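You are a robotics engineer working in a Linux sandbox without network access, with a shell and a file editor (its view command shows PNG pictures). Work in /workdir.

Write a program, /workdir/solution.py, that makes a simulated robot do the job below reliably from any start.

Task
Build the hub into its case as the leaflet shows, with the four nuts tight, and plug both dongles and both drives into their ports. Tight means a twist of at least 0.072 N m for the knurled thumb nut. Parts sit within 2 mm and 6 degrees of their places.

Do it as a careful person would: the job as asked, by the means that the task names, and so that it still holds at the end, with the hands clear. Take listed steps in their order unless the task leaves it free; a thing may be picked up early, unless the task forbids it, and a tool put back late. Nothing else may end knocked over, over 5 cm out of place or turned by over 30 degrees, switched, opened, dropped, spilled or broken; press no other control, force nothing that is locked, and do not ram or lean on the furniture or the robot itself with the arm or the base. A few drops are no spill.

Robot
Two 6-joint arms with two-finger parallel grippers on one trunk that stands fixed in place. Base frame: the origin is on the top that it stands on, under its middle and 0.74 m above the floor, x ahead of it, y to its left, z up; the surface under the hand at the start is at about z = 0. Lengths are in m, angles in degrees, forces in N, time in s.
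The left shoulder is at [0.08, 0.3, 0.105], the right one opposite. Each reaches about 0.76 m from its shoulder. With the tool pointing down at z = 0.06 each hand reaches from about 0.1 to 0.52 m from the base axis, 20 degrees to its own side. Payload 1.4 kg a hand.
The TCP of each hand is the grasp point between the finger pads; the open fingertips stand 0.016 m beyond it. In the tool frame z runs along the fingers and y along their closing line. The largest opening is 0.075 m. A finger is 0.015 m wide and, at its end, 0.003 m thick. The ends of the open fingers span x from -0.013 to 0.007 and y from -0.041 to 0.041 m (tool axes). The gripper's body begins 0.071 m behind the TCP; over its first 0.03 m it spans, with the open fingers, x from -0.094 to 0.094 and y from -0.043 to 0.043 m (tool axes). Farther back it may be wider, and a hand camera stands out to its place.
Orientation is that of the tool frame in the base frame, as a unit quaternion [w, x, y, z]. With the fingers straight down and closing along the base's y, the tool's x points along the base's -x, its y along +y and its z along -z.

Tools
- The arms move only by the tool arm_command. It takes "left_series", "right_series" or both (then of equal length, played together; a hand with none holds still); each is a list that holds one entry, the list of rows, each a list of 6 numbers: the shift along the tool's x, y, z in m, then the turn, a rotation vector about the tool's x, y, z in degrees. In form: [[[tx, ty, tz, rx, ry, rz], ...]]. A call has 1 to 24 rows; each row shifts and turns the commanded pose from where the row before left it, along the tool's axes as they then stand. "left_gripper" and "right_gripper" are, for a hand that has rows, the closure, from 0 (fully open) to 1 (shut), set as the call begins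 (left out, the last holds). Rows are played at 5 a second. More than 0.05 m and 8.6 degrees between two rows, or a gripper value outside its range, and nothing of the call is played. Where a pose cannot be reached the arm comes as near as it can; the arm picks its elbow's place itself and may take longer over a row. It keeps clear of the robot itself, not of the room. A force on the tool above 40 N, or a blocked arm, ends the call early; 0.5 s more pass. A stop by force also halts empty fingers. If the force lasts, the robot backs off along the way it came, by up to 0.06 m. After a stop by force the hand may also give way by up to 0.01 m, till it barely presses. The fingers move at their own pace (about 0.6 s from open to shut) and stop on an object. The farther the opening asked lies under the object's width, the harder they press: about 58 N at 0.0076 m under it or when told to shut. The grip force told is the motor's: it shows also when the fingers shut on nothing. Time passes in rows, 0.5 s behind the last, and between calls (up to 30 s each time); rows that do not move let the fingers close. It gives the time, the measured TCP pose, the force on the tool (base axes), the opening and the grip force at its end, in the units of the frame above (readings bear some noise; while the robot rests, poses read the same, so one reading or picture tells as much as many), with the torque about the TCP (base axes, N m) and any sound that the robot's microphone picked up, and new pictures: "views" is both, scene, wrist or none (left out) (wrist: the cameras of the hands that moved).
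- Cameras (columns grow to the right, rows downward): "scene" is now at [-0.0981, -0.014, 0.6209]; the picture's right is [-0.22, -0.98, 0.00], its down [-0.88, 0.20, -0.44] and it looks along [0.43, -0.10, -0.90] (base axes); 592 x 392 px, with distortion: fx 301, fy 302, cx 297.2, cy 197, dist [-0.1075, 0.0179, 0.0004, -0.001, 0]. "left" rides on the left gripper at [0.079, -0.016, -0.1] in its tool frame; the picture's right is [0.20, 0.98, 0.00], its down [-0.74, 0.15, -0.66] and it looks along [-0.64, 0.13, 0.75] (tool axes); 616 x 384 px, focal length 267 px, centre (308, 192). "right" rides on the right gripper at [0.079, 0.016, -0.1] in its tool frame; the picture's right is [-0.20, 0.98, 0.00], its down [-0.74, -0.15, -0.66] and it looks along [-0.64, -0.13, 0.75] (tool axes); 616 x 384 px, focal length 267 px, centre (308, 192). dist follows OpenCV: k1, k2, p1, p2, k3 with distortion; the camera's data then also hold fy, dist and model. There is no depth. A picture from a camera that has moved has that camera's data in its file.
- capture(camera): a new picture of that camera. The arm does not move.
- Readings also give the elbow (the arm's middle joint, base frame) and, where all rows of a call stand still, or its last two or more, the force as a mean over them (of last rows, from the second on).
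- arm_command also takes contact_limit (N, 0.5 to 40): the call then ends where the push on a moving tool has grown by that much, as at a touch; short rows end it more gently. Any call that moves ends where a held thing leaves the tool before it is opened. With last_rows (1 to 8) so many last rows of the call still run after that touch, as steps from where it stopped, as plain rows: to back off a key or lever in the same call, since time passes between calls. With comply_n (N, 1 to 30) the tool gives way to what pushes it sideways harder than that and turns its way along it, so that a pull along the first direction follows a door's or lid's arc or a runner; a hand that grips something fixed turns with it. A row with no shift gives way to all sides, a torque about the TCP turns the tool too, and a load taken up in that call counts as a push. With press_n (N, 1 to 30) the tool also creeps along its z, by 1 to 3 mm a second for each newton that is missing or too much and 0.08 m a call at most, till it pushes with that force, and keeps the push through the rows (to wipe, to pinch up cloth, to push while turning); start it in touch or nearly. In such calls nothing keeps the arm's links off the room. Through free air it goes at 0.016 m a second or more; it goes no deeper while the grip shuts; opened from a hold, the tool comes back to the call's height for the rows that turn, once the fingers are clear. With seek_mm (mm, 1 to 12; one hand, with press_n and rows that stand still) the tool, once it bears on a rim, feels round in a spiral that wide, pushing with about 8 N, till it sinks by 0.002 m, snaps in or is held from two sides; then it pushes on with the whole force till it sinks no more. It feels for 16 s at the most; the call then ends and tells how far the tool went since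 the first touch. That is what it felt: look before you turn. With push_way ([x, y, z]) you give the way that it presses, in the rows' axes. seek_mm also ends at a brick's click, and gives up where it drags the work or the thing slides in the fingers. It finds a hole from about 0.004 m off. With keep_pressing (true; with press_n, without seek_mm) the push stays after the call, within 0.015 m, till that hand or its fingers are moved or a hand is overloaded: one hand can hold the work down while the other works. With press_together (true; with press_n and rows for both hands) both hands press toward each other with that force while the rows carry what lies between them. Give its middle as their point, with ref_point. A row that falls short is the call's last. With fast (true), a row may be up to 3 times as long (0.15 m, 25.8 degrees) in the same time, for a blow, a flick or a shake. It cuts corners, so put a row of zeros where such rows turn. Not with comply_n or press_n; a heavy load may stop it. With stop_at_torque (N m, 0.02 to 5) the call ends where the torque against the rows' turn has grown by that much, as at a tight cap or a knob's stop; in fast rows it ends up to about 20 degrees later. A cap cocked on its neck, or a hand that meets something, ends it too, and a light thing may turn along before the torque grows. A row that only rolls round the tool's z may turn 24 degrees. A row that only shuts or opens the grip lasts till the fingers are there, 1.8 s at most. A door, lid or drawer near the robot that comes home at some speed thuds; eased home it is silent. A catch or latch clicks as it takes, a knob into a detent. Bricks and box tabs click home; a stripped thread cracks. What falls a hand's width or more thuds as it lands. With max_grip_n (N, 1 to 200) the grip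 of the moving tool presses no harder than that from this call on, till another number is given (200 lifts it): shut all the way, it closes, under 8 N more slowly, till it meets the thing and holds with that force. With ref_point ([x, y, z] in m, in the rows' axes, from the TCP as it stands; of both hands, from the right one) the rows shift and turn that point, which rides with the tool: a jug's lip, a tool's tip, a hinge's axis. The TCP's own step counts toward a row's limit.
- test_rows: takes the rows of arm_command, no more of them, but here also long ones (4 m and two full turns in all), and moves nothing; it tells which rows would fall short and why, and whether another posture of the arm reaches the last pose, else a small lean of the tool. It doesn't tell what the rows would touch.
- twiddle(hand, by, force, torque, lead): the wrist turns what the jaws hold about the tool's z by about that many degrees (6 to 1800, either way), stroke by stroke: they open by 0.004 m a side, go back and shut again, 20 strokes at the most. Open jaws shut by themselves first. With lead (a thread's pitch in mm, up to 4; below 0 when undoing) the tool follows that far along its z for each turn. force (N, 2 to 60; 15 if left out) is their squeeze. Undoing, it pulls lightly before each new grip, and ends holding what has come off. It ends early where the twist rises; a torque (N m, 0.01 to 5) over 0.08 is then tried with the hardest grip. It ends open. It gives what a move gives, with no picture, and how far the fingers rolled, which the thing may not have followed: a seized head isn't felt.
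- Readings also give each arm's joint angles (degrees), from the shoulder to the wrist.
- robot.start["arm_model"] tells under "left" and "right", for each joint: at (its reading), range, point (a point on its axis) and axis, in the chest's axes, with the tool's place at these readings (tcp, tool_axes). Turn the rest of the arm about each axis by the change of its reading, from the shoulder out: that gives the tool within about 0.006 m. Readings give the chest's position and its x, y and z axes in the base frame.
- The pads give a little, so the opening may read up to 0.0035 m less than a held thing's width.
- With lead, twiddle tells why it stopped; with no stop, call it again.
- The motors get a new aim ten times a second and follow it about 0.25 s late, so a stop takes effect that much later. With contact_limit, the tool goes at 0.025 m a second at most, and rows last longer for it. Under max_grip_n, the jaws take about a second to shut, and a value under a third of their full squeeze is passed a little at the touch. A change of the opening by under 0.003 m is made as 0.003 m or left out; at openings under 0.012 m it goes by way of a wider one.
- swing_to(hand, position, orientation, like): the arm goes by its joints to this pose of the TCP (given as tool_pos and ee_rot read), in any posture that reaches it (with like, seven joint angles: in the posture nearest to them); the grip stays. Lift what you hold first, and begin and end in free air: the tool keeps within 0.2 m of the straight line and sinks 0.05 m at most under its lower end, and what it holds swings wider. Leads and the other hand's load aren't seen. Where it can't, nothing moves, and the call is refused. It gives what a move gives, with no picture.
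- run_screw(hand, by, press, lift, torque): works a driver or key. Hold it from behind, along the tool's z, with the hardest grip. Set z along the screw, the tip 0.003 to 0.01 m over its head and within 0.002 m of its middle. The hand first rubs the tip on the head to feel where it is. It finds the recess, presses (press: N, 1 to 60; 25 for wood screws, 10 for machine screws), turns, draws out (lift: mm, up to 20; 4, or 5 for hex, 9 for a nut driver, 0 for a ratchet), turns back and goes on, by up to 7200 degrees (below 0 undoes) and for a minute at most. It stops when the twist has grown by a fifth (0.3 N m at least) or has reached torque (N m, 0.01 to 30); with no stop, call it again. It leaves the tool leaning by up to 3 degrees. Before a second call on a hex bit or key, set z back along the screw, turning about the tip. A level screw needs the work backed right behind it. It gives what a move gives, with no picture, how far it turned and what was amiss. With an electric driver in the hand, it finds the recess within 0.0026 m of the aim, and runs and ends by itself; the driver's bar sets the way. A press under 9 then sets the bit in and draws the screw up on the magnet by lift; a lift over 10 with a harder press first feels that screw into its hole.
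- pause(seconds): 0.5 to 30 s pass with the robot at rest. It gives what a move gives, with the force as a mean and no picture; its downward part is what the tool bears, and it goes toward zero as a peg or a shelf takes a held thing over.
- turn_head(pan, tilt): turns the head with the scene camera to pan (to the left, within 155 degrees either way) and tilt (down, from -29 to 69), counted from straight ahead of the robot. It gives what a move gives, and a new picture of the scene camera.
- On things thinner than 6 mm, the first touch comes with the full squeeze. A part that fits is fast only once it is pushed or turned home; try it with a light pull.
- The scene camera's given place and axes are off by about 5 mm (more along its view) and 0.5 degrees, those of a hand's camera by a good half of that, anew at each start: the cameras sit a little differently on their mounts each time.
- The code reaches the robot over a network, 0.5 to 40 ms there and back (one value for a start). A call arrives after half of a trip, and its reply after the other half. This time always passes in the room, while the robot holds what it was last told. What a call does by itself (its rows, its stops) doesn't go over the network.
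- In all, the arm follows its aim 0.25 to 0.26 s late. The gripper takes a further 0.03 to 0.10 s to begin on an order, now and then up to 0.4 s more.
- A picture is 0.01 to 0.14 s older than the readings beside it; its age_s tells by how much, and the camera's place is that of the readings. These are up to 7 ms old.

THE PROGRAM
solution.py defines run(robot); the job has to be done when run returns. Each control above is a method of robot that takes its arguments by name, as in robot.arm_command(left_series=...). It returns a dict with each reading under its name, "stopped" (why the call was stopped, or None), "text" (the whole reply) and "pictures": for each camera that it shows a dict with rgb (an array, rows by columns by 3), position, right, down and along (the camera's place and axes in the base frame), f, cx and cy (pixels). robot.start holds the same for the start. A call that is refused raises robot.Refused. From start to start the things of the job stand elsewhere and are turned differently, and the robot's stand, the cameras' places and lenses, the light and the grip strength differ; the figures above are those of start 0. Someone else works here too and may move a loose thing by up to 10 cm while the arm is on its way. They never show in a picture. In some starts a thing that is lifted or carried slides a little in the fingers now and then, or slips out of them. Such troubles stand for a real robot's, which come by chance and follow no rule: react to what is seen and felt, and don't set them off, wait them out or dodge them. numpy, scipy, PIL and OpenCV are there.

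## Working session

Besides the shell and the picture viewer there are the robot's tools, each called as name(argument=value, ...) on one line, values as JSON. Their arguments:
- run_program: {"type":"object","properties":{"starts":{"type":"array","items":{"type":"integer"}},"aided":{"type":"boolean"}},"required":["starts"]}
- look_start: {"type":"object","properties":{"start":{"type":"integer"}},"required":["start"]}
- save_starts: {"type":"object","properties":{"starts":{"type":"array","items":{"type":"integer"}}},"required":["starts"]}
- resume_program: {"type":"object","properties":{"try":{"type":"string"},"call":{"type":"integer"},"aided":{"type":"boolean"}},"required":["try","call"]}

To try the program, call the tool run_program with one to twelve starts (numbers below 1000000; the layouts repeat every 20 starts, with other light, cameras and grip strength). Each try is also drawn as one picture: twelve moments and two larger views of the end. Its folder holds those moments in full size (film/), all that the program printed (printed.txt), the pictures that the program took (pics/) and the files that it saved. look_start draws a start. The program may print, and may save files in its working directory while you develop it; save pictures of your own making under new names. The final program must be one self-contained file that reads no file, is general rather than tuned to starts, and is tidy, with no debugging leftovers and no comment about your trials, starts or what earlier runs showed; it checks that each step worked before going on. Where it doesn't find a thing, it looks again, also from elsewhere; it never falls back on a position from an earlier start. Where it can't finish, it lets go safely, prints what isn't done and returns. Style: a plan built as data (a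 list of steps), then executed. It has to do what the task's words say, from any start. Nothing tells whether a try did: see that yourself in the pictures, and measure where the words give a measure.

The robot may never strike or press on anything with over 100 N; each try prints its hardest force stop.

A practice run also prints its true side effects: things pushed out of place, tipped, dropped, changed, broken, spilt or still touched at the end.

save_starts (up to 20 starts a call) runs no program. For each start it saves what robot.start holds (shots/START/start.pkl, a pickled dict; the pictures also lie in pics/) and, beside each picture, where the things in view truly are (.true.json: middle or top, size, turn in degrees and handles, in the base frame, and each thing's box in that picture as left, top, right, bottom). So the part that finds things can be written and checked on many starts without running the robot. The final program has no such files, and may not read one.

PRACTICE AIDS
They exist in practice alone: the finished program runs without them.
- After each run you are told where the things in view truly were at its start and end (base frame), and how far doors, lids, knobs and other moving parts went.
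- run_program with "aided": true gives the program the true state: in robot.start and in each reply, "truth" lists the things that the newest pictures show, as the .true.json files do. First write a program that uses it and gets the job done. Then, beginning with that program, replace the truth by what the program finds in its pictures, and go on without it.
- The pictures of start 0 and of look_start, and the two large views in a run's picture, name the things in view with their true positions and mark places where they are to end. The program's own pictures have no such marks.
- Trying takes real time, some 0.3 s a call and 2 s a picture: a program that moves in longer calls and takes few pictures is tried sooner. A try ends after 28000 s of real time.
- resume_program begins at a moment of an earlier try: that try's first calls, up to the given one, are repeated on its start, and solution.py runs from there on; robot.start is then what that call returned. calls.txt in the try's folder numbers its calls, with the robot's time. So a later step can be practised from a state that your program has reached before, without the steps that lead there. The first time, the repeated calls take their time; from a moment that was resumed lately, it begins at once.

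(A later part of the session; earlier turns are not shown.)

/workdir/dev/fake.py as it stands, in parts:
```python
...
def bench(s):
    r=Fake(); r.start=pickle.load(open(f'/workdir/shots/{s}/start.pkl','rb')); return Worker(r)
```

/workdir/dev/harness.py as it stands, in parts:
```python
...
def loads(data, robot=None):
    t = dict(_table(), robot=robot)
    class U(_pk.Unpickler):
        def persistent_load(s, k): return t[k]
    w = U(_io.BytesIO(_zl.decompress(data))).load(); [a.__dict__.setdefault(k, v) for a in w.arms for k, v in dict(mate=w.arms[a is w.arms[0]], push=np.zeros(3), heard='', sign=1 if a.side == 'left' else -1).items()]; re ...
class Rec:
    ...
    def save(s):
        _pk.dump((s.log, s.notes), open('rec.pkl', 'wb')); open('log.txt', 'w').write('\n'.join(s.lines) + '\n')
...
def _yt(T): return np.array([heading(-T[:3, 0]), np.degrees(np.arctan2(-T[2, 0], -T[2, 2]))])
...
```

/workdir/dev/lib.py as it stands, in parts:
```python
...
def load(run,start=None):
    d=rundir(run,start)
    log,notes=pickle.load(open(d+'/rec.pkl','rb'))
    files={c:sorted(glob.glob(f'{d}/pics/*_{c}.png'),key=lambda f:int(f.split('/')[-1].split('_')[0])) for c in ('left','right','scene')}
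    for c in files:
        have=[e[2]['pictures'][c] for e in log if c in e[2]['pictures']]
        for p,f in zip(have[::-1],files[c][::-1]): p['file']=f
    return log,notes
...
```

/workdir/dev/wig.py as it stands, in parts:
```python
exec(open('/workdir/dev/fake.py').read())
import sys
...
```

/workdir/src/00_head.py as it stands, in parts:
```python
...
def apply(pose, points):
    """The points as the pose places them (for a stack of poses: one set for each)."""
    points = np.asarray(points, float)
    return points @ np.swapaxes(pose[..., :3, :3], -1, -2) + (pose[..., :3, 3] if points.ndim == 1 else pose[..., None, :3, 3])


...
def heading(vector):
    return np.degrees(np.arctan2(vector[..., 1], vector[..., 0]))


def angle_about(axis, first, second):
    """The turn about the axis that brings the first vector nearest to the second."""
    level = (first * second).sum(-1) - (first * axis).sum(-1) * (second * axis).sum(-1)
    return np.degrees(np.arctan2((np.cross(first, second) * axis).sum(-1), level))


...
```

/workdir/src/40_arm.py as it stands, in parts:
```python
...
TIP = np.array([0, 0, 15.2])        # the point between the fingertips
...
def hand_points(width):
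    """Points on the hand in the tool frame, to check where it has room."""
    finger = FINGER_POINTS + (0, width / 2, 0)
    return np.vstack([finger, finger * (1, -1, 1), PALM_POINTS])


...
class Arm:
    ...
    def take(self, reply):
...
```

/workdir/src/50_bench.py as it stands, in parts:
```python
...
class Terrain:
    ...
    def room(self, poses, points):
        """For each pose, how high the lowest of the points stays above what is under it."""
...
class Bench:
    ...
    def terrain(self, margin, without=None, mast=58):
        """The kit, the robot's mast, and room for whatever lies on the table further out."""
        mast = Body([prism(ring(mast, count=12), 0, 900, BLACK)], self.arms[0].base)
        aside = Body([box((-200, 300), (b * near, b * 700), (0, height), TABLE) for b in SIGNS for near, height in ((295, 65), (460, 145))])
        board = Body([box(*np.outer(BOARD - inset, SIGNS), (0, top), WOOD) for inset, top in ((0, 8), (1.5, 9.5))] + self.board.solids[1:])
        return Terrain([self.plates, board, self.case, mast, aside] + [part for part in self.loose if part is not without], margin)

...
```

```bash
cd /workdir; cat src/30_view.py; cat dev/harness.py dev/build.sh dev/resume.sh dev/g.sh
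```

```text
# ---------------------------------------------------------------- pictures


def tone(rgb):
    """Log brightness and two log colour ratios: their differences do not depend on the light."""
    logs = np.log(np.asarray(rgb, np.float32) + 12)
    return np.stack([logs.mean(-1), logs[..., 0] - logs[..., 1], logs[..., 2] - logs[..., 1]], -1)


GAMMA = 2.0
TONE_TRUST = 1 / np.array([0.3, 0.12, 0.12]) ** 2


class Outline:
    """Points on the visible edges of bodies, each with the change of tone expected across it."""

    def __init__(self, owner, points, along, contrast, side):
        self.owner, self.points, self.along, self.contrast, self.side = owner, points, along, contrast, side

    def pick(self, keep):
        return Outline(*(field[keep] for field in (self.owner, self.points, self.along, self.contrast, self.side)))


class View:
    """One picture, with the camera's pose in the world and (for a hand camera) on its tool."""

    def __init__(self, picture, pose=None, mount=None):
        self.rgb = np.asarray(picture['rgb'], np.float32)
        self.size = np.array(self.rgb.shape[1::-1])
        self.focal = np.array([picture['f'], picture.get('fy', picture['f'])])
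        self.centre = np.array([picture['cx'], picture['cy']]) - 0.5
        if np.any(picture.get('dist', 0)):
            lens = np.array([[self.focal[0], 0, self.centre[0]], [0, self.focal[1], self.centre[1]], [0, 0, 1]])
            self.rgb = cv2.undistort(self.rgb, lens, np.array(picture['dist'], float))
        axes = Rotation.from_matrix(np.c_[picture['right'], picture['down'], picture['along']]).as_matrix()
        self.given = frame(axes, 1000 * np.array(picture['position']))
        self.pose = self.given if pose is None else pose
        self.mount, self.placed, self.bodies = mount, False, []

    def relative(self, body):
        return inv(self.mount if body.held else self.pose) @ body.pose

    def pixels(self, points):
        return points[..., :2] / np.maximum(points[..., 2:], 1e-3) * self.focal + self.centre

    def rays(self, pixels):
        return np.concatenate([(pixels - self.centre) / self.focal, np.ones(pixels.shape[:-1] + (1,))], -1)

    def on_level(self, pixels, height):
        """Where the pixels' rays meet a level plane."""
        rays = self.rays(pixels) @ self.pose[:3, :3].T
        return self.pose[:3, 3] + rays * (height - self.pose[2, 3]) / np.minimum(rays[..., 2:], -1e-6)

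    def inside(self, pixels, margin=0):
        return np.all((pixels >= margin) & (pixels <= self.size - 1 - margin), axis=-1)

    def sample(self, pixels, image=None):
        pixels = pixels.astype(np.float32)
        image = self.rgb if image is None else image
        return cv2.remap(image, pixels[..., 0], pixels[..., 1], cv2.INTER_LINEAR, borderMode=cv2.BORDER_REPLICATE)

    def cast(self, bodies, pixels):
        """Depth, colour and index of the body that the model shows at each pixel."""
        depth, colour, owner = np.full(len(pixels), np.inf), np.zeros((len(pixels), 3)), np.full(len(pixels), -1)
        rays, (u, v) = self.rays(pixels), pixels.T.copy()
        for index, body in enumerate(bodies):
            pose = self.relative(body)
            origin = inv(pose)[:3, 3]
            for solid in body.solids:
                corners = apply(pose, solid.points)
                if corners[:, 2].max() < 1:
                    continue
                near = np.arange(len(pixels))
                if corners[:, 2].min() > 1:
                    spots = self.pixels(corners)
                    (left, top), (right, bottom) = spots.min(0), spots.max(0)
                    near = np.flatnonzero((u >= left) & (u <= right) & (v >= top) & (v <= bottom))
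                if len(near):
                    found, paint = solid.cast(origin, rays[near] @ pose[:3, :3])
                    nearer = found < depth[near]
                    near = near[nearer]
                    depth[near], colour[near], owner[near] = found[nearer], paint[nearer], index
        return depth, colour, owner

    def outline(self, bodies, wanted, spacing=3.0, gap=2.0):
        """The edges of the `wanted` bodies that should show clearly, given all `bodies`."""
        parts = []
        for index, body in enumerate(bodies):
            if body not in wanted:
                continue
            pose = self.relative(body)
            origin = inv(pose)[:3, 3]
            ends = []
            for solid in body.solids:
                if solid.sharp:
                    front = (solid.planes[:, :3] @ origin + solid.planes[:, 3] > 0)[solid.sides]
                    ends.append(solid.ends[(front[:, 0] != front[:, 1]) | (front.all(1) & solid.painted)])
            if not ends:
                continue
            ends = np.concatenate(ends)
            along = ends[:, 1] - ends[:, 0]
            cuts = np.ceil(np.linalg.norm(along, axis=1) / 12).astype(int)
            edge = np.repeat(np.arange(len(ends)), cuts)
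            along = along[edge] / cuts[edge, None]
            first = ends[edge, 0] + along * (np.arange(len(edge)) - (np.cumsum(cuts) - cuts)[edge])[:, None]
            a, b = apply(pose, first), apply(pose, first + along)
            length = np.linalg.norm(self.pixels(a) - self.pixels(b), axis=1)
            length *= (np.minimum(a[:, 2], b[:, 2]) > 15) & self.inside(self.pixels((a + b) / 2), -40)
            total = np.cumsum(length)
            marks = np.arange(spacing / 2, total[-1], spacing)
            edge = np.searchsorted(total, marks)
            points = first[edge] + along[edge] * (1 - (total[edge] - marks) / length[edge])[:, None]
            parts.append((np.full(len(edge), index), points, unit(along[edge])))
        if not parts:
            parts = [(np.zeros(0, int), np.zeros((0, 3)), np.zeros((0, 3)))]
        owner, points, along = (np.concatenate(field) for field in zip(*parts))
        line = Outline(owner, points, along, np.zeros((len(owner), 3)), np.ones(len(owner)))
        spots, normals, placed = self.place(bodies, line)
        offsets = np.array([-gap, -0.3, 0.3, gap])
        probes = spots[:, None] + offsets[:, None] * normals[:, None]
        depth, colour, _ = self.cast(bodies, probes.reshape(-1, 2))
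        depth, colour = depth.reshape(-1, 4) - placed[:, 2:], colour.reshape(-1, 4, 3)
        line.contrast = tone(colour[:, 2]) - tone(colour[:, 1])
        line.side = np.where(np.abs(depth[:, 1]) < np.abs(depth[:, 2]), 1.0, -1.0)
        seen = (depth[:, 1:3].min(1) > -1.5) & (np.abs(depth[:, 1:3]).min(1) < 2.5) & np.isfinite(depth).all(1)
        clean = np.all((colour[:, 0] == colour[:, 1]) & (colour[:, 2] == colour[:, 3]), axis=1)
        return line.pick(seen & clean & (line.contrast ** 2 @ TONE_TRUST > 1.35) & self.inside(spots, 3))

    def place(self, bodies, line):
        """Where the outline's points fall in the picture, the normals there, and the points in camera axes."""
        poses = np.array([self.relative(body) for body in bodies])[line.owner]
        points = np.einsum('nij,nj->ni', poses[:, :3, :3], line.points) + poses[:, :3, 3]
        spots = self.pixels(points)
        tangent = unit(self.pixels(points + 0.1 * np.einsum('nij,nj->ni', poses[:, :3, :3], line.along)) - spots)
        return spots, tangent[:, ::-1] * (1, -1), points

    def edges(self, spots, normals, contrast, reach):
        """How far along each normal the expected edge lies, and how clear it is (0 to 1)."""
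        if not len(spots):
            return np.zeros(0), np.zeros(0)
        steps = np.arange(-reach - 3, reach + 3.01, 0.5)
        probes = spots[:, None] + steps[:, None] * normals[:, None]
        aside = (normals[:, ::-1] * (0.7, -0.7))[:, None]
        profile = (self.sample(probes - aside) + self.sample(probes + aside)) / 2
        tones = tone(profile)
        change = tones[:, 8:-4] - tones[:, 4:-8]
        match = np.einsum('nsk,nk->ns', change, contrast * TONE_TRUST) / (contrast ** 2 @ TONE_TRUST)[:, None]
        peak = np.zeros(match.shape, bool)
        peak[:, 1:-1] = (match[:, 1:-1] >= match[:, :-2]) & (match[:, 1:-1] > match[:, 2:])
        merit = np.clip(match, 0, 0.6) * peak * np.exp(-0.5 * (steps[6:-6] / reach) ** 2)
        best, rows = merit.argmax(1), np.arange(len(spots))
        window = np.maximum(profile[rows[:, None], best[:, None] + np.arange(2, 11)], 0) ** GAMMA
        slope = np.einsum('nsk,nk->ns', np.diff(window, axis=1), window[:, -2] - window[:, 1])
        slope = np.maximum(slope - 0.2 * slope.max(1, keepdims=True), 0) + 1e-9
        offset = steps[best + 6] + slope @ np.arange(-1.75, 2, 0.5) / slope.sum(1)
        clear = np.clip(match[rows, best] * peak[rows, best] / 0.3 - 0.4, 0, 1)
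        return offset, clear * self.inside(spots + offset[:, None] * normals, 2)

    def agreement(self, spots, normals, contrast, blur):
        """How well the picture shows the expected edges at spots (trials by points), up to 1 for each."""
        tones = tone(cv2.GaussianBlur(self.rgb, (0, 0), blur))
        change = self.sample(spots + 1.7 * blur * normals, tones) - self.sample(spots - 1.7 * blur * normals, tones)
        match = np.einsum('tnk,nk->tn', change, contrast * TONE_TRUST) / (contrast ** 2 @ TONE_TRUST)
        return np.clip(match / 0.6, -0.3, 1) * self.inside(spots, 2)


class Fit:
    """Moves the view or bodies until the outlines of the `wanted` bodies lie on the edges in the picture.

    `free` maps each thing that may move to how far it may be off: six deviations along and about its own
    axes, or several mixtures of these as columns. `values` holds the moves found, in units of these deviations.
    """

    def __init__(self, view, bodies, wanted, free, reaches=(3, 2, 1.5), search=(), spacing=3.0, gap=1.5):
        self.view, self.bodies, self.wanted, self.gap = view, bodies, wanted, gap
        self.poses = {thing: thing.pose for thing in free}
        self.roots = [spread if np.ndim(spread) == 2 else np.diag(spread)[:, np.flatnonzero(spread)] for spread in free.values()]
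        self.values = np.zeros(sum(root.shape[1] for root in self.roots))
        if search:
            self.search(search)
        for reach in reaches:
            self.refine(reach, spacing)

    def put(self, values):
        first = 0
        for (thing, pose), root in zip(self.poses.items(), self.roots):
            thing.pose = pose @ twist(root @ values[first:first + root.shape[1]])
            first += root.shape[1]

    def undo(self):
        self.put(0 * self.values)

    def linearise(self, spacing):
        """The outline, its spots and normals in the picture, and how the spots move with the values."""
        line = self.view.outline(self.bodies, self.wanted, spacing, self.gap)
        spots, normals, _ = self.view.place(self.bodies, line)
        slopes = np.zeros((len(self.values),) + spots.shape)
        for k, nudge in enumerate(0.01 * np.eye(len(self.values))):
            self.put(self.values + nudge)
            slopes[k] = (self.view.place(self.bodies, line)[0] - spots) / 0.01
        self.put(self.values)
        return line, spots, normals, slopes

    def search(self, blurs, trials=3000):
        """Tries many values, ever closer round the best ones, on ever sharper pictures."""
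        line, spots, normals, slopes = self.linearise(2.0)
        if not len(spots):
            return
        some = slice(None, None, len(spots) // 150 + 1)
        spots, normals, contrast, slopes = spots[some], normals[some], line.contrast[some], slopes[:, some]
        effect, ways = np.linalg.eigh(np.einsum('ank,bnk->ab', slopes, slopes) / len(spots))
        dice, best, stride = np.random.default_rng(0), np.zeros((1, len(effect))), np.full(len(effect), 1.3)
        for blur in blurs:
            tried = best[dice.integers(len(best), size=trials)] + (dice.normal(size=(trials, len(effect))) * stride) @ ways.T
            tried = np.vstack([best, tried])
            score = self.view.agreement(spots + np.tensordot(tried, slopes, 1), normals, contrast, blur).mean(1)
            best = tried[np.argsort(0.004 * (tried ** 2).sum(1) - score)[:12]]
            stride = np.minimum(0.5, 0.6 * blur / np.sqrt(np.abs(effect) + 1e-9))
        self.values = best[0]
        self.put(self.values)

    def refine(self, reach, spacing):
        line, spots, normals, slopes = self.linearise(spacing)
        offset, clear = self.view.edges(spots, normals, line.contrast, reach)
        slopes = np.einsum('ank,nk->na', slopes, normals)
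        step = np.zeros(len(self.values))
        for scale in np.geomspace(reach, max(reach / 4, 0.45), 6):
            weight = clear / (1 + ((offset - slopes @ step) / scale) ** 2) ** 2 / 0.5 ** 2 * spacing / 3
            information = (slopes.T * weight) @ slopes + np.eye(len(step))
            step = np.linalg.solve(information, (slopes.T * weight) @ offset - self.values)
        self.values, self.covariance = self.values + step, np.linalg.inv(information)
        self.put(self.values)
        self.owner, self.good = line.owner, (np.abs(offset - slopes @ step) < 0.8) & (clear > 0.3)
        self.share = self.good.sum() / (len(self.good) + 3)
        self.holds = self.share >= min(0.4, 0.2 + 20 / (len(self.good) + 3))




# ================================================================ development harness
import pickle as _pk, io as _io, base64 as _b64, zlib as _zl, time as _time, traceback as _tb
np.set_printoptions(precision=2, suppress=True, linewidth=200)
_G = globals()
_NAMES = ['Solid', 'Body', 'Part', 'Kind', 'Arm', 'Chain', 'Bench', 'Worker', 'View', 'Move', 'SHORT', 'LONG', 'NUT', 'HUB', 'COVER', 'DONGLE', 'RED_DRIVE', 'BLUE_DRIVE']
def _table():
    t = {n: _G[n] for n in _NAMES}
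    for n in _NAMES[10:]: t[n + '.s'] = _G[n].solids
    for s in SIGNS: t['F%d' % s] = FINGERS[s]
    return t
def dumps(obj):
    ids = {id(v): k for k, v in _table().items()}
    class P(_pk.Pickler):
        def persistent_id(s, o):
            if type(o).__name__ in ('Rec', 'Fake'): return 'robot'
            return ids.get(id(o))
    f = _io.BytesIO(); P(f).dump(obj); return _zl.compress(f.getvalue())
def loads(data, robot=None):
    t = dict(_table(), robot=robot)
    class U(_pk.Unpickler):
        def persistent_load(s, k): return t[k]
    w = U(_io.BytesIO(_zl.decompress(data))).load(); [a.__dict__.setdefault(k, v) for a in w.arms for k, v in dict(mate=w.arms[a is w.arms[0]], push=np.zeros(3), heard='', sign=1 if a.side == 'left' else -1).items()]; return w
class Rec:
    def __init__(s, robot):
        s._r = robot; s.start = robot.start; s.Refused = robot.Refused
        s.log = [('start', {}, s._slim(robot.start))]; s.notes = []; s.lines = []; s.base = 0
    def _slim(s, r):
        d = dict(r); d['pictures'] = {k: {a: b for a, b in p.items() if a != 'rgb'} for k, p in r.get('pictures', {}).items()}
        return d
    def __getattr__(s, name):
        f = getattr(s._r, name)
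        def g(**k):
            r = f(**k); s.log.append((name, k, s._slim(r)))
            odd = [f'{key}: {r[key]}' for key in r if not key.startswith(('left_', 'right_', 'chest', 'head', 'left joints', 'right joints')) and key not in ('text', 'pictures', 'truth', 'clock', 'stopped', 'taken', 'stops so far')]
            if odd or r.get('stopped'): say('   !', name, r.get('stopped'), odd)
            return r
        return g
    def save(s):
        _pk.dump((s.log, s.notes), open('rec.pkl', 'wb')); open('log.txt', 'w').write('\n'.join(s.lines) + '\n')
REC = None
def say(*a):
    if REC is not None: REC.lines.append(f'[{REC.base + len(REC.log) - 1}] ' + ' '.join(str(round(float(x), 2)) if isinstance(x, (float, np.floating)) else str(x) for x in a))
def wrap(cls, name, before=None, after=None):
    if not hasattr(cls, name): return
    f = getattr(cls, name)
    def g(self, *a, **k):
        if REC is None: return f(self, *a, **k)
        if before: before(self, *a, **k)
        try: r = f(self, *a, **k)
        except Trouble as e:
            if not getattr(e, 'told', 0): say('  TROUBLE in', name, ':', e); e.told = 1
            raise
        if after: after(self, r, *a, **k)
        return r
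    setattr(cls, name, g)
LAST = {}
def _fit_done(self, r, view, bodies, wanted, free, *a, **k):
    LAST['fit'] = self
wrap(Fit, '__init__', after=_fit_done)
def _moved(fit):
    return ' '.join(str(twist_of(inv(p) @ t.pose)) for t, p in fit.poses.items())
def snap(self, arm, view, tag):
    last = max(i for i, e in enumerate(REC.log) if arm.side in e[2]['pictures'])
    REC.notes.append(dict(tag=tag, call=last, side=arm.side, pose=view.pose, mount=view.mount, state=dumps(self)))
def _looked(self, view, arm, *a, **k):
    f = LAST['fit']; say('    look', arm.side, 'note', len(REC.notes), 'placed' if view.placed else 'NOT PLACED', 'share', f.share, 'n', len(f.good), _moved(f)); snap(self, arm, view, 'look')
wrap(Bench, 'look', after=_looked)
_locate = locate
def locate(view, part, *a):
    f = _locate(view, part, *a)
    import sys
    if REC is not None and sys._getframe(1).f_code.co_name in ('pick', 'confirm', 'screw'):
        self = sys._getframe(1).f_locals['self']; arm = [a for a in self.arms if a.mount is view.mount][0]
        say('    locate', part.kind.name, 'note', len(REC.notes), 'share', f.share, 'n', len(f.good), part.pose[:3, 3], _moved(f))
        keep = self.loose; self.loose = keep + [part] * (part not in keep); snap(self, arm, view, 'locate'); self.loose = keep
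    return f
def _loaded(self, r, arm, view, *a, **k):
    f = r; say('    load', 'note', len(REC.notes), 'share', f.share, 'n', len(f.good), arm.load and arm.load.pose[:3, 3], _moved(f)); snap(self, arm, view, 'load')
wrap(Worker, 'check_load', after=_loaded)
def _yt(T): return np.array([heading(-T[:3, 0]), np.degrees(np.arctan2(-T[2, 0], -T[2, 2]))])
wrap(Worker, 'pick', before=lambda s, m: say('  pick', m.part.kind.name, m.arm.side, m.part.pose[:3, 3], 'lean', lean_of(m.part.pose), 'yaw,tilt', _yt(m.part.pose @ m.grasp), '->', m.goal[:3, 3], _yt(m.goal @ m.grasp), 'merit', m.merit))
wrap(Arm, 'approach', after=lambda s, r, goal, *a, **k: say('    approached', s.miss(goal), 'trim', s.trim))
wrap(Arm, 'grip', after=lambda s, r, w, *a, **k: say('    grip', w, s.width, REC.log[-1][2][s.side + '_finger_force']))
wrap(Arm, 'find_mount', after=lambda s, r: say('  mount', s.side, s.mount[:3, 3], LAST['fit'].share))
wrap(Bench, 'get_bearings', after=lambda s, r, arm: say('  errors', arm.errors[:24]))
for _n in ('fly', 'put_down', 'stack', 'screw', 'plug_in', 'fetch', 'stopover', 'find', 'pick', 'clear_hands'): wrap(Worker, _n)
RESUME = None
def checkpoint(worker, index):
    say('CHECKPOINT', index); open(f'state_{index}_{REC.base + len(REC.log) - 1}.bin', 'wb').write(dumps(worker))
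def dev_run(robot):
    if RESUME:
        first, REC.base, data = RESUME; worker = loads(_b64.b64decode(data), robot); first = FIRST or first
    else:
        first = 0; worker = Worker(robot); worker.prepare()
    say('MISSING', [k.name for k, _ in worker.missing])
    try:
        for index, step in list(enumerate(PLAN))[first:STOP]:
            checkpoint(worker, index); say('STEP', index, step[0], step[1].name, step[2][:3, 3])
            worker.carry_out(*step)
        checkpoint(worker, STOP or 18)
    finally:
        if STOP is None: worker.finish()
STOP = FIRST = None
def run(robot):
    global REC
    REC = Rec(robot); t = _time.process_time()
    try: dev_run(REC)
    except Trouble as e: say('ENDED', e)
    except Exception: say(_tb.format_exc()[-900:])
    say('cpu', _time.process_time() - t); REC.save(); print('\n'.join([l for l in REC.lines if 'RETRY' in l or 'ENDED' in l or 'Error' in l or 'MISSING [\'' in l][-6:] + [l for l in REC.lines if 'STEP' in l][-1:])[-600:])
#!/bin/bash
# dev/build.sh [final | extra dev files ...]
cd /workdir
if [ "$1" = final ]; then cat src/*.py | grep -v '^ *say(' > solution.py; else cat src/*.py <(echo; echo) dev/harness.py "$@" > solution.py; fi
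python -m py_compile solution.py && wc -l solution.py
#!/bin/bash
# resume.sh run start step [stop] [extra files]: builds a program that goes on from that checkpoint, prints the call
cd /workdir; f=$(ls runs/$(printf %03d $1)_start$2/state_$3_*.bin | head -1); call=$(basename $f .bin | cut -d_ -f3)
echo "RESUME = ($3, $call, '$(base64 -w0 $f)'); STOP = ${4:-None}" > /tmp/resume.py
dev/build.sh "${@:5}" /tmp/resume.py; echo "try $(basename $(dirname $f)) call $call"
#!/bin/bash
# g.sh run start from to [pattern] [width]
f=$(ls -d /workdir/runs/$(printf %03d $1)_start$2)/log.txt
awk -v a=$3 -v b=$4 '{n=substr($1,2)+0; if ($1 ~ /^\[[0-9]+\]$/) c=n; if (c>=a && c<=b) print}' $f | grep -v "None \[.stops so far[^]]*N.\]$" | grep -E "${5:-.}" | sed 's/  */ /g; s/\[ /[/g; s/ \]/]/g' | cut -c1-${6:-170}
```

```bash
cd /workdir; cp -r src old/src_042; dev/g.sh 42 201 50 90 . 220; cat dev/cmds.py; python dev/cmds.py 42 201 right 70 78
```

```text
[51] look right note 13 placed share 0.9 n 184 [-0.26 0.27 -0.11 0.02 -0.05 -0.08] [0. 0. 0. 0. 0. 0.]
[54] look right note 14 placed share 0.69 n 538 [0.33 -0.07 0.54 -0. -0.09 -0.19] [0.84 -0.01 0. 0. 0. 0.03]
[54] identify long spacer [-183.85 -34.89 6.05] 0.55
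[57] look right note 15 placed share 0.83 n 261 [-1.11 -0.39 -0.44 -0.02 -0.14 0.03] [0.01 -0. 0. 0. 0. 0.05]
[60] look right note 16 placed share 0.86 n 626 [-0.37 -0.46 -0.12 -0.14 0.23 -0.13] [-0.02 -0. 0. 0. 0. 0.27]
[62] look right note 17 placed share 0.87 n 622 [-0.17 0.24 0.02 -0.01 0.03 -0.04] [-0.12 0.04 0. 0. 0. 0.35]
[62] identify long spacer [-134.56 -75.01 16.25] 1.17 0.0 [-131.22 -73.11 16.25] 0.0
[65] look right note 18 placed share 0.88 n 400 [-0.31 -0.07 -0.08 -0. -0.3 0.] [0.07 -0.04 0. 0. 0. 0.04]
[68] look right note 19 placed share 0.86 n 482 [-0.13 -0.91 -0.46 0.15 0.07 0.12] [0. 0. 0. 0. 0. 0.]
[70] look right note 20 placed share 0.55 n 560 [-0.07 0.69 0.01 -0.03 -0.15 -0.03] [-0.27 0.23 0. 0. 0. -0.12]
[72] look right note 21 placed share 0.75 n 503 [0.61 -0.24 0.29 0.04 -0.06 0.08] [0. 0.05 0. 0. 0. -0.03]
[72] identify nut [34.32 -228.17 4.55] 0.76 90.0 [34.87 -224.45 6.] -4.39
[73] ! arm_command stopped in row 24 (right hand): the force on the tool passed its limit at 40 N (the readings are from after the stop); the commanded pose is now the measured one ['stops so far: 1, the hardest at 40 N'
[74] TROUBLE in fly : the right arm did not get through
[75] ! arm_command stopped in row 7 (right hand): the force on the tool passed its limit at 40 N (the readings are from after the stop); the commanded pose is now the measured one ['stops so far: 2, the hardest at 40 N',
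[75] TROUBLE in fly : the right arm did not get through
[77] look right note 22 NOT PLACED share 0.32 n 287 [0. 0. 0. 0. 0. 0.] [0. 0. 0. 0. 0. 0.]
[77] identify nut [128.95 -77.14 14.75] 0.69 180.0 [121.96 -85.07 14.75] 0.0
[80] look right note 23 placed share 0.84 n 288 [0.55 0.59 -0.02 -0.01 0.07 0.09] [0. 0. 0. 0. 0. 0.]
[83] look right note 24 placed share 0.7 n 481 [0.33 0.06 -0.4 -0.02 -0.06 0.08] [0.07 0.31 0. 0. 0. -0.02]
[85] look right note 25 placed share 0.74 n 612 [-0.3 0.43 0.15 0.02 -0.15 0.09] [0.13 0.35 0. 0. 0. -0.11]
[85] identify long spacer [-94.1 -182.57 16.25] 1.11 0.0 [-90.81 -180.91 16.25] 0.0
[88] look right note 26 placed share 0.86 n 400 [0.22 0.47 -0.04 -0.06 -0.04 0.12] [0. 0. 0. 0. 0. 0.]
"""cmds.py run start side from to: readings and summed commands (base frame) at each call"""
import sys,pickle,numpy as np
from scipy.spatial.transform import Rotation as R
np.set_printoptions(precision=1,suppress=True,linewidth=200)
run,start,side,a,b=sys.argv[1:6]
log,notes=pickle.load(open('/workdir/runs/%03d_start%s/rec.pkl'%(int(run),start),'rb'))
def pose(r):
    w,x,y,z=r[side+'_ee_rot']; T=np.eye(4); T[:3,:3]=R.from_quat([x,y,z,w]).as_matrix(); T[:3,3]=1000*np.array(r[side+'_tool_pos']); return T
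tot=np.zeros(3); first=None
for i in range(int(a),int(b)+1):
    n,k,r=log[i]
    if 'clock' not in r: print(i,n); continue
    rows=k.get(side+'_series'); T=pose(r)
    if first is None: first=T[:3,3].copy()
    elif rows: tot+=T[:3,:3]@(1000*np.array(rows[0])[:,:3].sum(0))
    print(i,'rows',len(rows[0]) if rows else '-','cmd',tot,'pos',T[:3,3]-first,'F',np.array(r[side+'_wrist_force']),'w',round(1000*r[side+'_grip_width'],1),r[side+'_finger_force'],r.get('heard',''))
70 capture
71 rows 12 cmd [0. 0. 0.] pos [0. 0. 0.] F [-3.5 -2.3 -1.7] w 0.0 38.9 
72 capture
73 rows 24 cmd [ 14.3   3.  -14.4] pos [ 35.3  34.2 -26.9] F [6.3 2.7 0.2] w 0.0 0.1 
74 rows 11 cmd [-4.5  0.4 -8.3] pos [33.7 33.6 -6.7] F [-7.3 -2.3 -4.8] w 0.0 0.1 
75 rows 24 cmd [36.2 31.  20.9] pos [ 41.3  36.2 -23.3] F [-10.2  -4.7  -7.6] w 0.0 0.0 
76 rows 21 cmd [-1.2 53.7 35.1] pos [45.5 78.7 29.2] F [6.6 4.  3.5] w 0.0 0.0 
77 capture
78 rows 24 cmd [-213.4  187.8   38.9] pos [-212.2  -75.2  -23.9] F [5.  4.  0.6] w 0.0 0.0 
```

```bash
cd /workdir; cat dev/fake.py | head -40; cat > /tmp/a.py <<'E'
exec(open('/workdir/dev/fake.py').read())
import pickle
log,notes=pickle.load(open('/workdir/runs/042_start201/rec.pkl','rb'))
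w=loads(notes[21]['state']); arm=w.arms[1]
for i in (71,73,74,75,76):
    arm.take(log[i][2]); T=arm.pose
    print(i, 'tip',apply(T,TIP), 'yaw,tilt',_yt(T), 'joints',arm.joints, 'elbow', apply(arm.base,1000*np.array(log[i][2]['right_elbow'])), 'cam', (T@arm.mount)[:3,3], 'foot', arm.foot)
    print('   ', log[i][2]['text'][:300].replace('\n',' | '))
    pts=apply(T,hand_points(0)); print('  maxx', pts[pts[:,0].argmax()], 'minz', pts[pts[:,2].argmin()], 'room', w.terrain(0.5).room(T[None],hand_points(0)))
print(arm.base[:3,3], heading(arm.base[:3,0]))
print([ (t['name'], t.get('middle') or t.get('top'), t.get('size')) for t in log[0][2]['truth'] if 'leaflet' in t['name'] or 'nut' in t['name'] or 'stand' in t['name']])
E
python /tmp/a.py; ls runs/042_start201/ | head -30
```

```text
exec(open('/workdir/dev/lib.py').read()); exec(open('/workdir/dev/harness.py').read())
class Fake: pass
def bench(s):
    r=Fake(); r.start=pickle.load(open(f'/workdir/shots/{s}/start.pkl','rb')); return Worker(r)
71 tip [ 116.02 -159.67   67.91] yaw,tilt [127.68  13.76] joints [ 30.01  44.6   49.82  77.67  75.29 -99.51] elbow [-126.79 -278.98  293.1 ] cam [ 157.85 -256.24  159.14] foot [-305.28 -381.37   64.2 ]
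    clock: 153.8 | left_tool_pos: [0.2617, 0.4728, 0.1916] | left_ee_rot: [0.198, -0.317, 0.925, 0.073] | left_wrist_force: [-0.5, -0.2, 0.4] | left_mean force: [0.53, -0.1, 0.2] | left_wrist_torque: [0.02, 0.02, 0.01] | left_grip_width: 0.0 | left_finger_force: 40.8 | left_joint angles: [-40.5, -12.4, 0.0, 101.0, 67.1
  maxx [ 224.22 -246.63  182.15] minz [ 117.27 -165.76   66.19] room [55.99]
73 tip [ 156.11 -121.02   40.41] yaw,tilt [ 4.62 13.98] joints [29.07 61.36 26.01 71.31 88.31 21.45] elbow [ -84.94 -260.1   231.9 ] cam [  53.35 -127.2   134.23] foot [-305.28 -381.37   64.2 ]
    clock: 189.2 | left_tool_pos: [0.2616, 0.4728, 0.1917] | left_ee_rot: [0.198, -0.317, 0.925, 0.073] | left_wrist_force: [0.0, -0.3, 0.4] | left_wrist_torque: [0.02, 0.0, 0.04] | left_grip_width: 0.0 | left_finger_force: 40.5 | left_joint angles: [-40.5, -12.4, 0.0, 101.0, 67.1, 89.4, -2.6] | left_elbow: [0.032, 0.2
  maxx [ 232.39 -169.11  140.33] minz [ 150.8  -124.16   38.52] room [31.23]
74 tip [ 155.57 -122.81   59.68] yaw,tilt [-44.73   6.18] joints [27.61 56.6  31.14 74.87 92.12 69.26] elbow [ -91.57 -269.98  249.9 ] cam [ 89.54 -62.62 166.53] foot [-305.28 -381.37   64.2 ]
    clock: 191.9 | left_tool_pos: [0.2616, 0.4727, 0.1917] | left_ee_rot: [0.198, -0.317, 0.925, 0.073] | left_wrist_force: [-0.2, 0.7, 0.8] | left_wrist_torque: [-0.02, 0.02, -0.01] | left_grip_width: 0.0 | left_finger_force: 40.2 | left_joint angles: [-40.5, -12.4, 0.0, 101.0, 67.1, 89.4, -2.6] | left_elbow: [0.032, 
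  maxx [ 233.68 -162.84  161.72] minz [ 149.61 -120.67   58.42] room [50.42]
75 tip [ 164.48 -121.67   43.26] yaw,tilt [-25.67  10.44] joints [28.03 60.24 27.87 71.76 91.33 49.93] elbow [ -84.95 -265.    237.  ] cam [ 75.56 -83.14 143.31] foot [-305.28 -381.37   64.2 ]
    clock: 194.1 | left_tool_pos: [0.2617, 0.4727, 0.1917] | left_ee_rot: [0.198, -0.317, 0.925, 0.073] | left_wrist_force: [-1.0, 0.6, -0.1] | left_wrist_torque: [0.02, 0.02, 0.0] | left_grip_width: 0.0 | left_finger_force: 40.9 | left_joint angles: [-40.5, -12.4, 0.0, 101.0, 67.1, 89.4, -2.6] | left_elbow: [0.032, 0.
  maxx [ 244.43 -130.72  151.15] minz [ 158.24 -121.64   41.59] room [38.26]
76 tip [170.2  -79.26  91.13] yaw,tilt [87.76 22.71] joints [ 36.43  49.65  39.73  57.07  85.05 -49.2 ] elbow [-126.81 -249.88  276.2 ] cam [ 113.17 -187.13  158.32] foot [-305.28 -381.37   64.2 ]
    clock: 199.0 | left_tool_pos: [0.2616, 0.4727, 0.1917] | left_ee_rot: [0.198, -0.317, 0.925, 0.073] | left_wrist_force: [0.6, 0.0, -0.1] | left_mean force: [0.28, 0.29, -0.05] | left_wrist_torque: [0.02, 0.02, -0.03] | left_grip_width: 0.0 | left_finger_force: 40.6 | left_joint angles: [-40.5, -12.4, 0.0, 101.0, 67
  maxx [185.77 -27.67 214.46] minz [167.43 -84.22  88.04] room [78.01]
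[-364.33  -81.2    -0.  ] -0.16372848036019857
[('knurled thumb nut', None, [0.012, 0.012, 0.009]), ('hub case leaflet', None, [0.42, 0.193, 0.265])]
calls.txt
film
film.png
log.txt
pics
printed.txt
rec.pkl
solution.py
state_0_130.bin
state_10_457.bin
state_11_604.bin
state_12_759.bin
state_13_952.bin
state_14_1412.bin
state_15_1450.bin
state_16_1500.bin
state_17_1556.bin
state_18_1623.bin
state_1_151.bin
state_2_176.bin
state_3_199.bin
state_4_300.bin
state_5_323.bin
state_6_344.bin
state_7_369.bin
state_8_406.bin
state_9_436.bin
```

```bash
cd /workdir; cat > /tmp/a.py <<'E'
exec(open('/workdir/dev/fake.py').read())
import pickle
log,notes=pickle.load(open('/workdir/runs/042_start201/rec.pkl','rb'))
for t in log[0][2]['truth']: print({k:v for k,v in t.items() if k not in('box','boxes')})
print(log[73][2]['text'][-500:])
print(np.array(log[73][1]['right_series'][0])[-8:]*(1000,1000,1000,1,1,1))
print(np.array(log[75][1]['right_series'][0])[:9]*(1000,1000,1000,1,1,1))
E
python /tmp/a.py | cut -c1-400; ls runs/042_start201/pics | sed -n 20,34p; sed -n 70,80p runs/042_start201/calls.txt | cut -c1-200
```

```text
{'name': 'soldered hub', 'centre': [0.371, 0.23, 0.028], 'size': [0.054, 0.054, 0.007], 'yaw': -90.0, 'tilt': 0, 'foot_top_z': [0.024, 0.031]}
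{'name': 'case cover', 'centre': [0.371, -0.04, 0.026], 'size': [0.058, 0.058, 0.003], 'yaw': -90.0, 'tilt': 0, 'foot_top_z': [0.024, 0.027]}
{'name': 'knurled thumb nut', 'centre': [0.405, -0.131, 0.006], 'size': [0.012, 0.012, 0.009], 'yaw': 0.0, 'tilt': 90, 'foot_top_z': [-0.002, 0.013]}
{'name': 'short dongle', 'centre': [0.449, 0.205, 0.023], 'size': [0.015, 0.007, 0.032], 'yaw': -90.0, 'tilt': 90, 'foot_top_z': [0.019, 0.026]}
{'name': 'long drive', 'centre': [0.437, -0.06, 0.023], 'size': [0.016, 0.007, 0.056], 'yaw': -90.0, 'tilt': 90, 'foot_top_z': [0.019, 0.026]}
{'name': 'short dongle', 'centre': [0.449, -0.015, 0.023], 'size': [0.015, 0.007, 0.032], 'yaw': -90.0, 'tilt': 90, 'foot_top_z': [0.019, 0.026]}
{'name': 'long drive', 'centre': [0.437, 0.25, 0.023], 'size': [0.016, 0.007, 0.056], 'yaw': -90.0, 'tilt': 90, 'foot_top_z': [0.019, 0.026]}
{'name': 'yellow towel', 'centre': [0.361, 0.481, 0.022], 'corners': [[0.317, 0.58, 0.001], [0.317, 0.383, 0.004], [0.439, 0.389, 0.001], [0.413, 0.592, 0.007]], 'top_z': 0.067, 'own_corners': [[0.413, 0.592, 0.007], [0.317, 0.58, 0.001], [0.3, 0.523, 0.009], [0.439, 0.389, 0.001]], 'lies_open': 0.2}
{'name': 'teal t-shirt', 'centre': [0.318, -0.479, 0.046], 'corners': [[0.237, -0.574, 0.005], [0.363, -0.597, 0.01], [0.405, -0.393, 0.068], [0.222, -0.377, 0.015]], 'top_z': 0.141, 'own_corners': [[0.219, -0.436, 0.002], [0.251, -0.455, 0.001], [0.221, -0.519, 0.03], [0.221, -0.504, 0.004]], 'lies_open': 0.12, 'neck': [0.376, -0.5, 0.078]}
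{'name': 'case bottom', 'centre': [0.361, 0.095, 0.043], 'size': [0.062, 0.062, 0.034], 'yaw': -90.0, 'tilt': 0, 'foot_top_z': [0.026, 0.06]}
{'name': 'case kit board', 'centre': [0.371, 0.095, 0.015], 'size': [0.44, 0.3, 0.03], 'yaw': -90.0, 'tilt': 0, 'foot_top_z': [0.0, 0.03]}
{'name': 'hub case leaflet', 'centre': [0.645, 0.082, 0.133], 'size': [0.42, 0.193, 0.265], 'yaw': -91.0, 'tilt': 0, 'foot_top_z': [0.0, 0.265]}
0.1
right_joint angles: [29.1, 61.2, 0.0, 26.3, 71.1, 88.2, 21.4]
right_elbow: [0.2799, -0.1781, 0.2319]
right joints allow a turn about the tool's z of: [100.0, -140.0]
chest position: [-0.0001, 0.0, 0.1051]
chest axes: [[1.0, 0.0, 0.0], [0.0, 1.0, 0.0], [0.0, 0.0, 1.0]]
head pan, tilt: [-4.0, 59.1]
stops so far: 1, the hardest at 40 N
stopped in row 24 (right hand): the force on the tool passed its limit at 40 N (the readings are from after the stop); the commanded pose is now the measured one
[[-0.7  0.2  1.   0.9  0.1  5.8]
 [-0.6  0.4  1.   0.9 -0.   5.9]
 [-0.7  0.5  1.1  1.  -0.   5.8]
 [-0.6  0.6  1.   0.9 -0.   5.8]
 [-0.6  0.7  0.9  0.9 -0.   5.9]
 [-0.6  0.8  1.   0.8 -0.1  5.8]
 [-0.4  0.9  0.9  0.9 -0.1  5.8]
 [-0.4  0.9  1.   0.8 -0.   5.9]]
[[ -8.8  19.9 -11.6  -5.9  -2.    0.1]
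 [  0.    0.    0.    0.   -0.   -0. ]
 [  0.8   1.8  -0.2  -1.1  -0.2  -6.3]
 [  0.6   1.8  -0.2  -1.1  -0.3  -6.3]
 [  0.3   1.9  -0.1  -1.1  -0.2  -6.3]
 [  0.2   2.   -0.2  -1.1  -0.3  -6.3]
 [ -0.1   2.   -0.1  -1.1  -0.4  -6.3]
 [ -0.4   2.   -0.1  -1.   -0.4  -6.2]
 [ -0.3   1.9  -0.4  -1.8  -1.6  -6.3]]
020_left.png
022_right.json
022_right.png
024_right.json
024_right.png
026_right.json
026_right.png
034_right.json
034_right.png
038_right.json
038_right.png
041_right.json
041_right.png
045_right.json
045_right.png
70 150.3 s capture
71 153.8 s arm_command
72 153.8 s capture
73 189.2 s arm_command
74 191.9 s arm_command
75 194.1 s arm_command
76 199.0 s arm_command
77 199.0 s capture
78 210.9 s arm_command
79 211.9 s arm_command
80 211.9 s capture
```

```bash
cd /workdir; cat > /tmp/a.py <<'E'
exec(open('/workdir/dev/fake.py').read())
import pickle,glob
w=bench(0); c=w.arms[0].chain
print(c.range)
(foot, shoulder, elbow, cuff)=c.points[:4]; upper,fore=elbow-shoulder,cuff-elbow
print('straight at', c.at[2]-angle_about(c.axes[1],upper,fore), np.linalg.norm(upper), np.linalg.norm(fore))
rows=[]
for f in sorted(glob.glob('/workdir/runs/0[34]*/rec.pkl')):
    try: log,notes=pickle.load(open(f,'rb'))
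    except Exception: continue
    for i,(n,k,r) in enumerate(log):
        for side in ('left','right'):
            if side+'_series' in k and side+'_joint angles' in r:
                j=r[side+'_joint angles']; F=np.linalg.norm(r[side+'_wrist_force'])
                rows.append((j[3],F))
                if r.get('stopped') and 'force' in r['stopped']: print(f[14:27],i,side,j,np.array(r[side+'_wrist_force']),r['stopped'][:70])
rows=np.array(rows)
for a in range(10,80,5):
    m=(rows[:,0]>=a)&(rows[:,0]<a+5)
    if m.any(): print(a,m.sum(),np.percentile(rows[m,1],[50,90,99,100]))
E
python /tmp/a.py | cut -c1-220
```

```text
[[-148.  173.]
 [ -88.  118.]
 [   2.  175.]
 [ -88.   88.]
 [   2.  178.]
 [-118.  118.]]
straight at 13.751466207350049 264.0588949458056 252.24048049430925
030_start23/r 1099 left [38.6, 16.0, 0.0, 106.0, 30.3, 61.0, -38.5] [-0.4  0.2  2.1] stopped in row 5 (right hand): the force on the tool passed its limit 
030_start27/r 1564 left [39.7, 28.1, 0.0, 83.6, 62.8, 85.0, -52.5] [ 1.4 -0.1 -0.3] stopped in row 3 (right hand): the force on the tool passed its limit 
030_start29/r 1094 left [39.8, 14.3, 0.0, 107.4, 27.4, 61.3, -43.6] [ 1.2 -0.5  2.7] stopped in row 5 (right hand): the force on the tool passed its limit 
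030_start32/r 1017 left [32.2, -13.5, 0.0, 136.6, 32.6, 55.3, -44.8] [1.3 0.4 0.4] stopped in row 5 (right hand): the force on the tool passed its limit 
030_start33/r 1238 left [45.4, 22.1, 0.0, 97.5, 28.5, 65.7, -34.6] [ 0.4 -0.4  0.5] stopped in row 5 (right hand): the force on the tool passed its limit 
034_start30/r 419 left [58.7, -3.0, 0.0, 133.7, 62.1, 122.6, 110.0] [ 0.2 -5.5  1.3] stopped in row 1 (left hand): the force on the tool passed its limit a
036_start26/r 1210 right [41.5, 18.1, 0.0, 98.1, 43.3, 71.2, -44.5] [-0.3 -1.1  1. ] stopped in row 23 (left hand): the force on the tool passed its limit 
036_start28/r 365 left [39.7, -13.6, 0.0, 159.8, -38.8, 88.3, -3.7] [-0.3  0.2 -3.1] stopped in row 4 (left hand): the force on the tool passed its limit a
036_start28/r 367 left [39.7, -14.2, 0.0, 160.6, -39.9, 88.2, -3.4] [-1.5  0.4 -0.3] stopped in row 2 (left hand): the force on the tool passed its limit a
041_start62/r 767 right [65.6, 19.5, 0.0, 97.1, 57.2, 88.9, 1.8] [-1.3 -0.6 -0.6] stopped in row 10 (right hand): the force on the tool passed its limit
042_start201/ 73 right [29.1, 61.2, 0.0, 26.3, 71.1, 88.2, 21.4] [6.3 2.7 0.2] stopped in row 24 (right hand): the force on the tool passed its limit
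042_start201/ 75 right [28.0, 60.0, 0.0, 28.2, 71.6, 91.3, 49.9] [-10.2  -4.7  -7.6] stopped in row 7 (right hand): the force on the tool passed its limit 
10 2 [2.52 3.67 3.93 3.96]
15 52 [2.98 6.45 7.95 7.98]
20 137 [ 5.1  10.65 13.38 14.54]
25 284 [ 7.28 13.61 15.56 16.6 ]
30 411 [ 6.89 15.15 16.69 17.57]
35 503 [ 4.81 14.98 16.97 18.01]
40 944 [ 5.98 14.84 16.95 19.15]
45 1401 [ 6.39 14.52 16.61 17.77]
50 1935 [ 5.24 13.44 15.43 16.88]
55 2120 [ 4.85 12.85 14.86 15.63]
60 3211 [ 4.72 11.69 13.88 15.16]
65 5202 [ 3.37 10.45 12.92 14.64]
70 5058 [ 3.17  9.64 12.37 13.88]
75 5703 [ 3.13  9.21 11.57 16.72]
```

```bash
cd /workdir; ls runs/042_start201/film; python - <<'E'
from PIL import Image
import glob
f=sorted(glob.glob('/workdir/runs/042_start201/film/*'))
print(f)
im=Image.open(f[0]); print(im.size)
a=Image.open('/workdir/runs/042_start201/pics/072_right.png'); b=Image.open('/workdir/runs/042_start201/pics/077_right.png')
W=Image.new('RGB',(1240,384+im.size[1]))
W.paste(a.rotate(180),(0,0)); W.paste(b.rotate(180),(620,0)); W.paste(im,(0,384)); W.paste(Image.open(f[-1]),(620,384)); W.save('/tmp/s.png')
E
```

```text
00_0s.png
01_69s.png
02_125s.png
03_275s.png
04_447s.png
05_690s.png
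06_1112s.png
07_1367s.png
08_1683s.png
09_2070s.png
10_2547s.png
11_3103s.png
['/workdir/runs/042_start201/film/00_0s.png', '/workdir/runs/042_start201/film/01_69s.png', '/workdir/runs/042_start201/film/02_125s.png', '/workdir/runs/042_start201/film/03_275s.png', '/workdir/runs/042_start201/film/04_447s.png', '/workdir/runs/042_start201/film/05_690s.png', '/workdir/runs/042_start201/film/06_1112s.png', '/workdir/runs/042_start201/film/07_1367s.png', '/workdir/runs/042_start201/film/08_1683s.png', '/workdir/runs/042_start201/film/09_2070s.png', '/workdir/runs/042_start201/film/10_2547s.png', '/workdir/runs/042_start201/film/11_3103s.png']
(640, 400)Traceback (most recent call last):
  File "<stdin>", line 6, in <module>
    fp = builtins.open(filename, "rb")
FileNotFoundError: [Errno 2] No such file or directory: '/workdir/runs/042_start201/pics/077_right.png'
```

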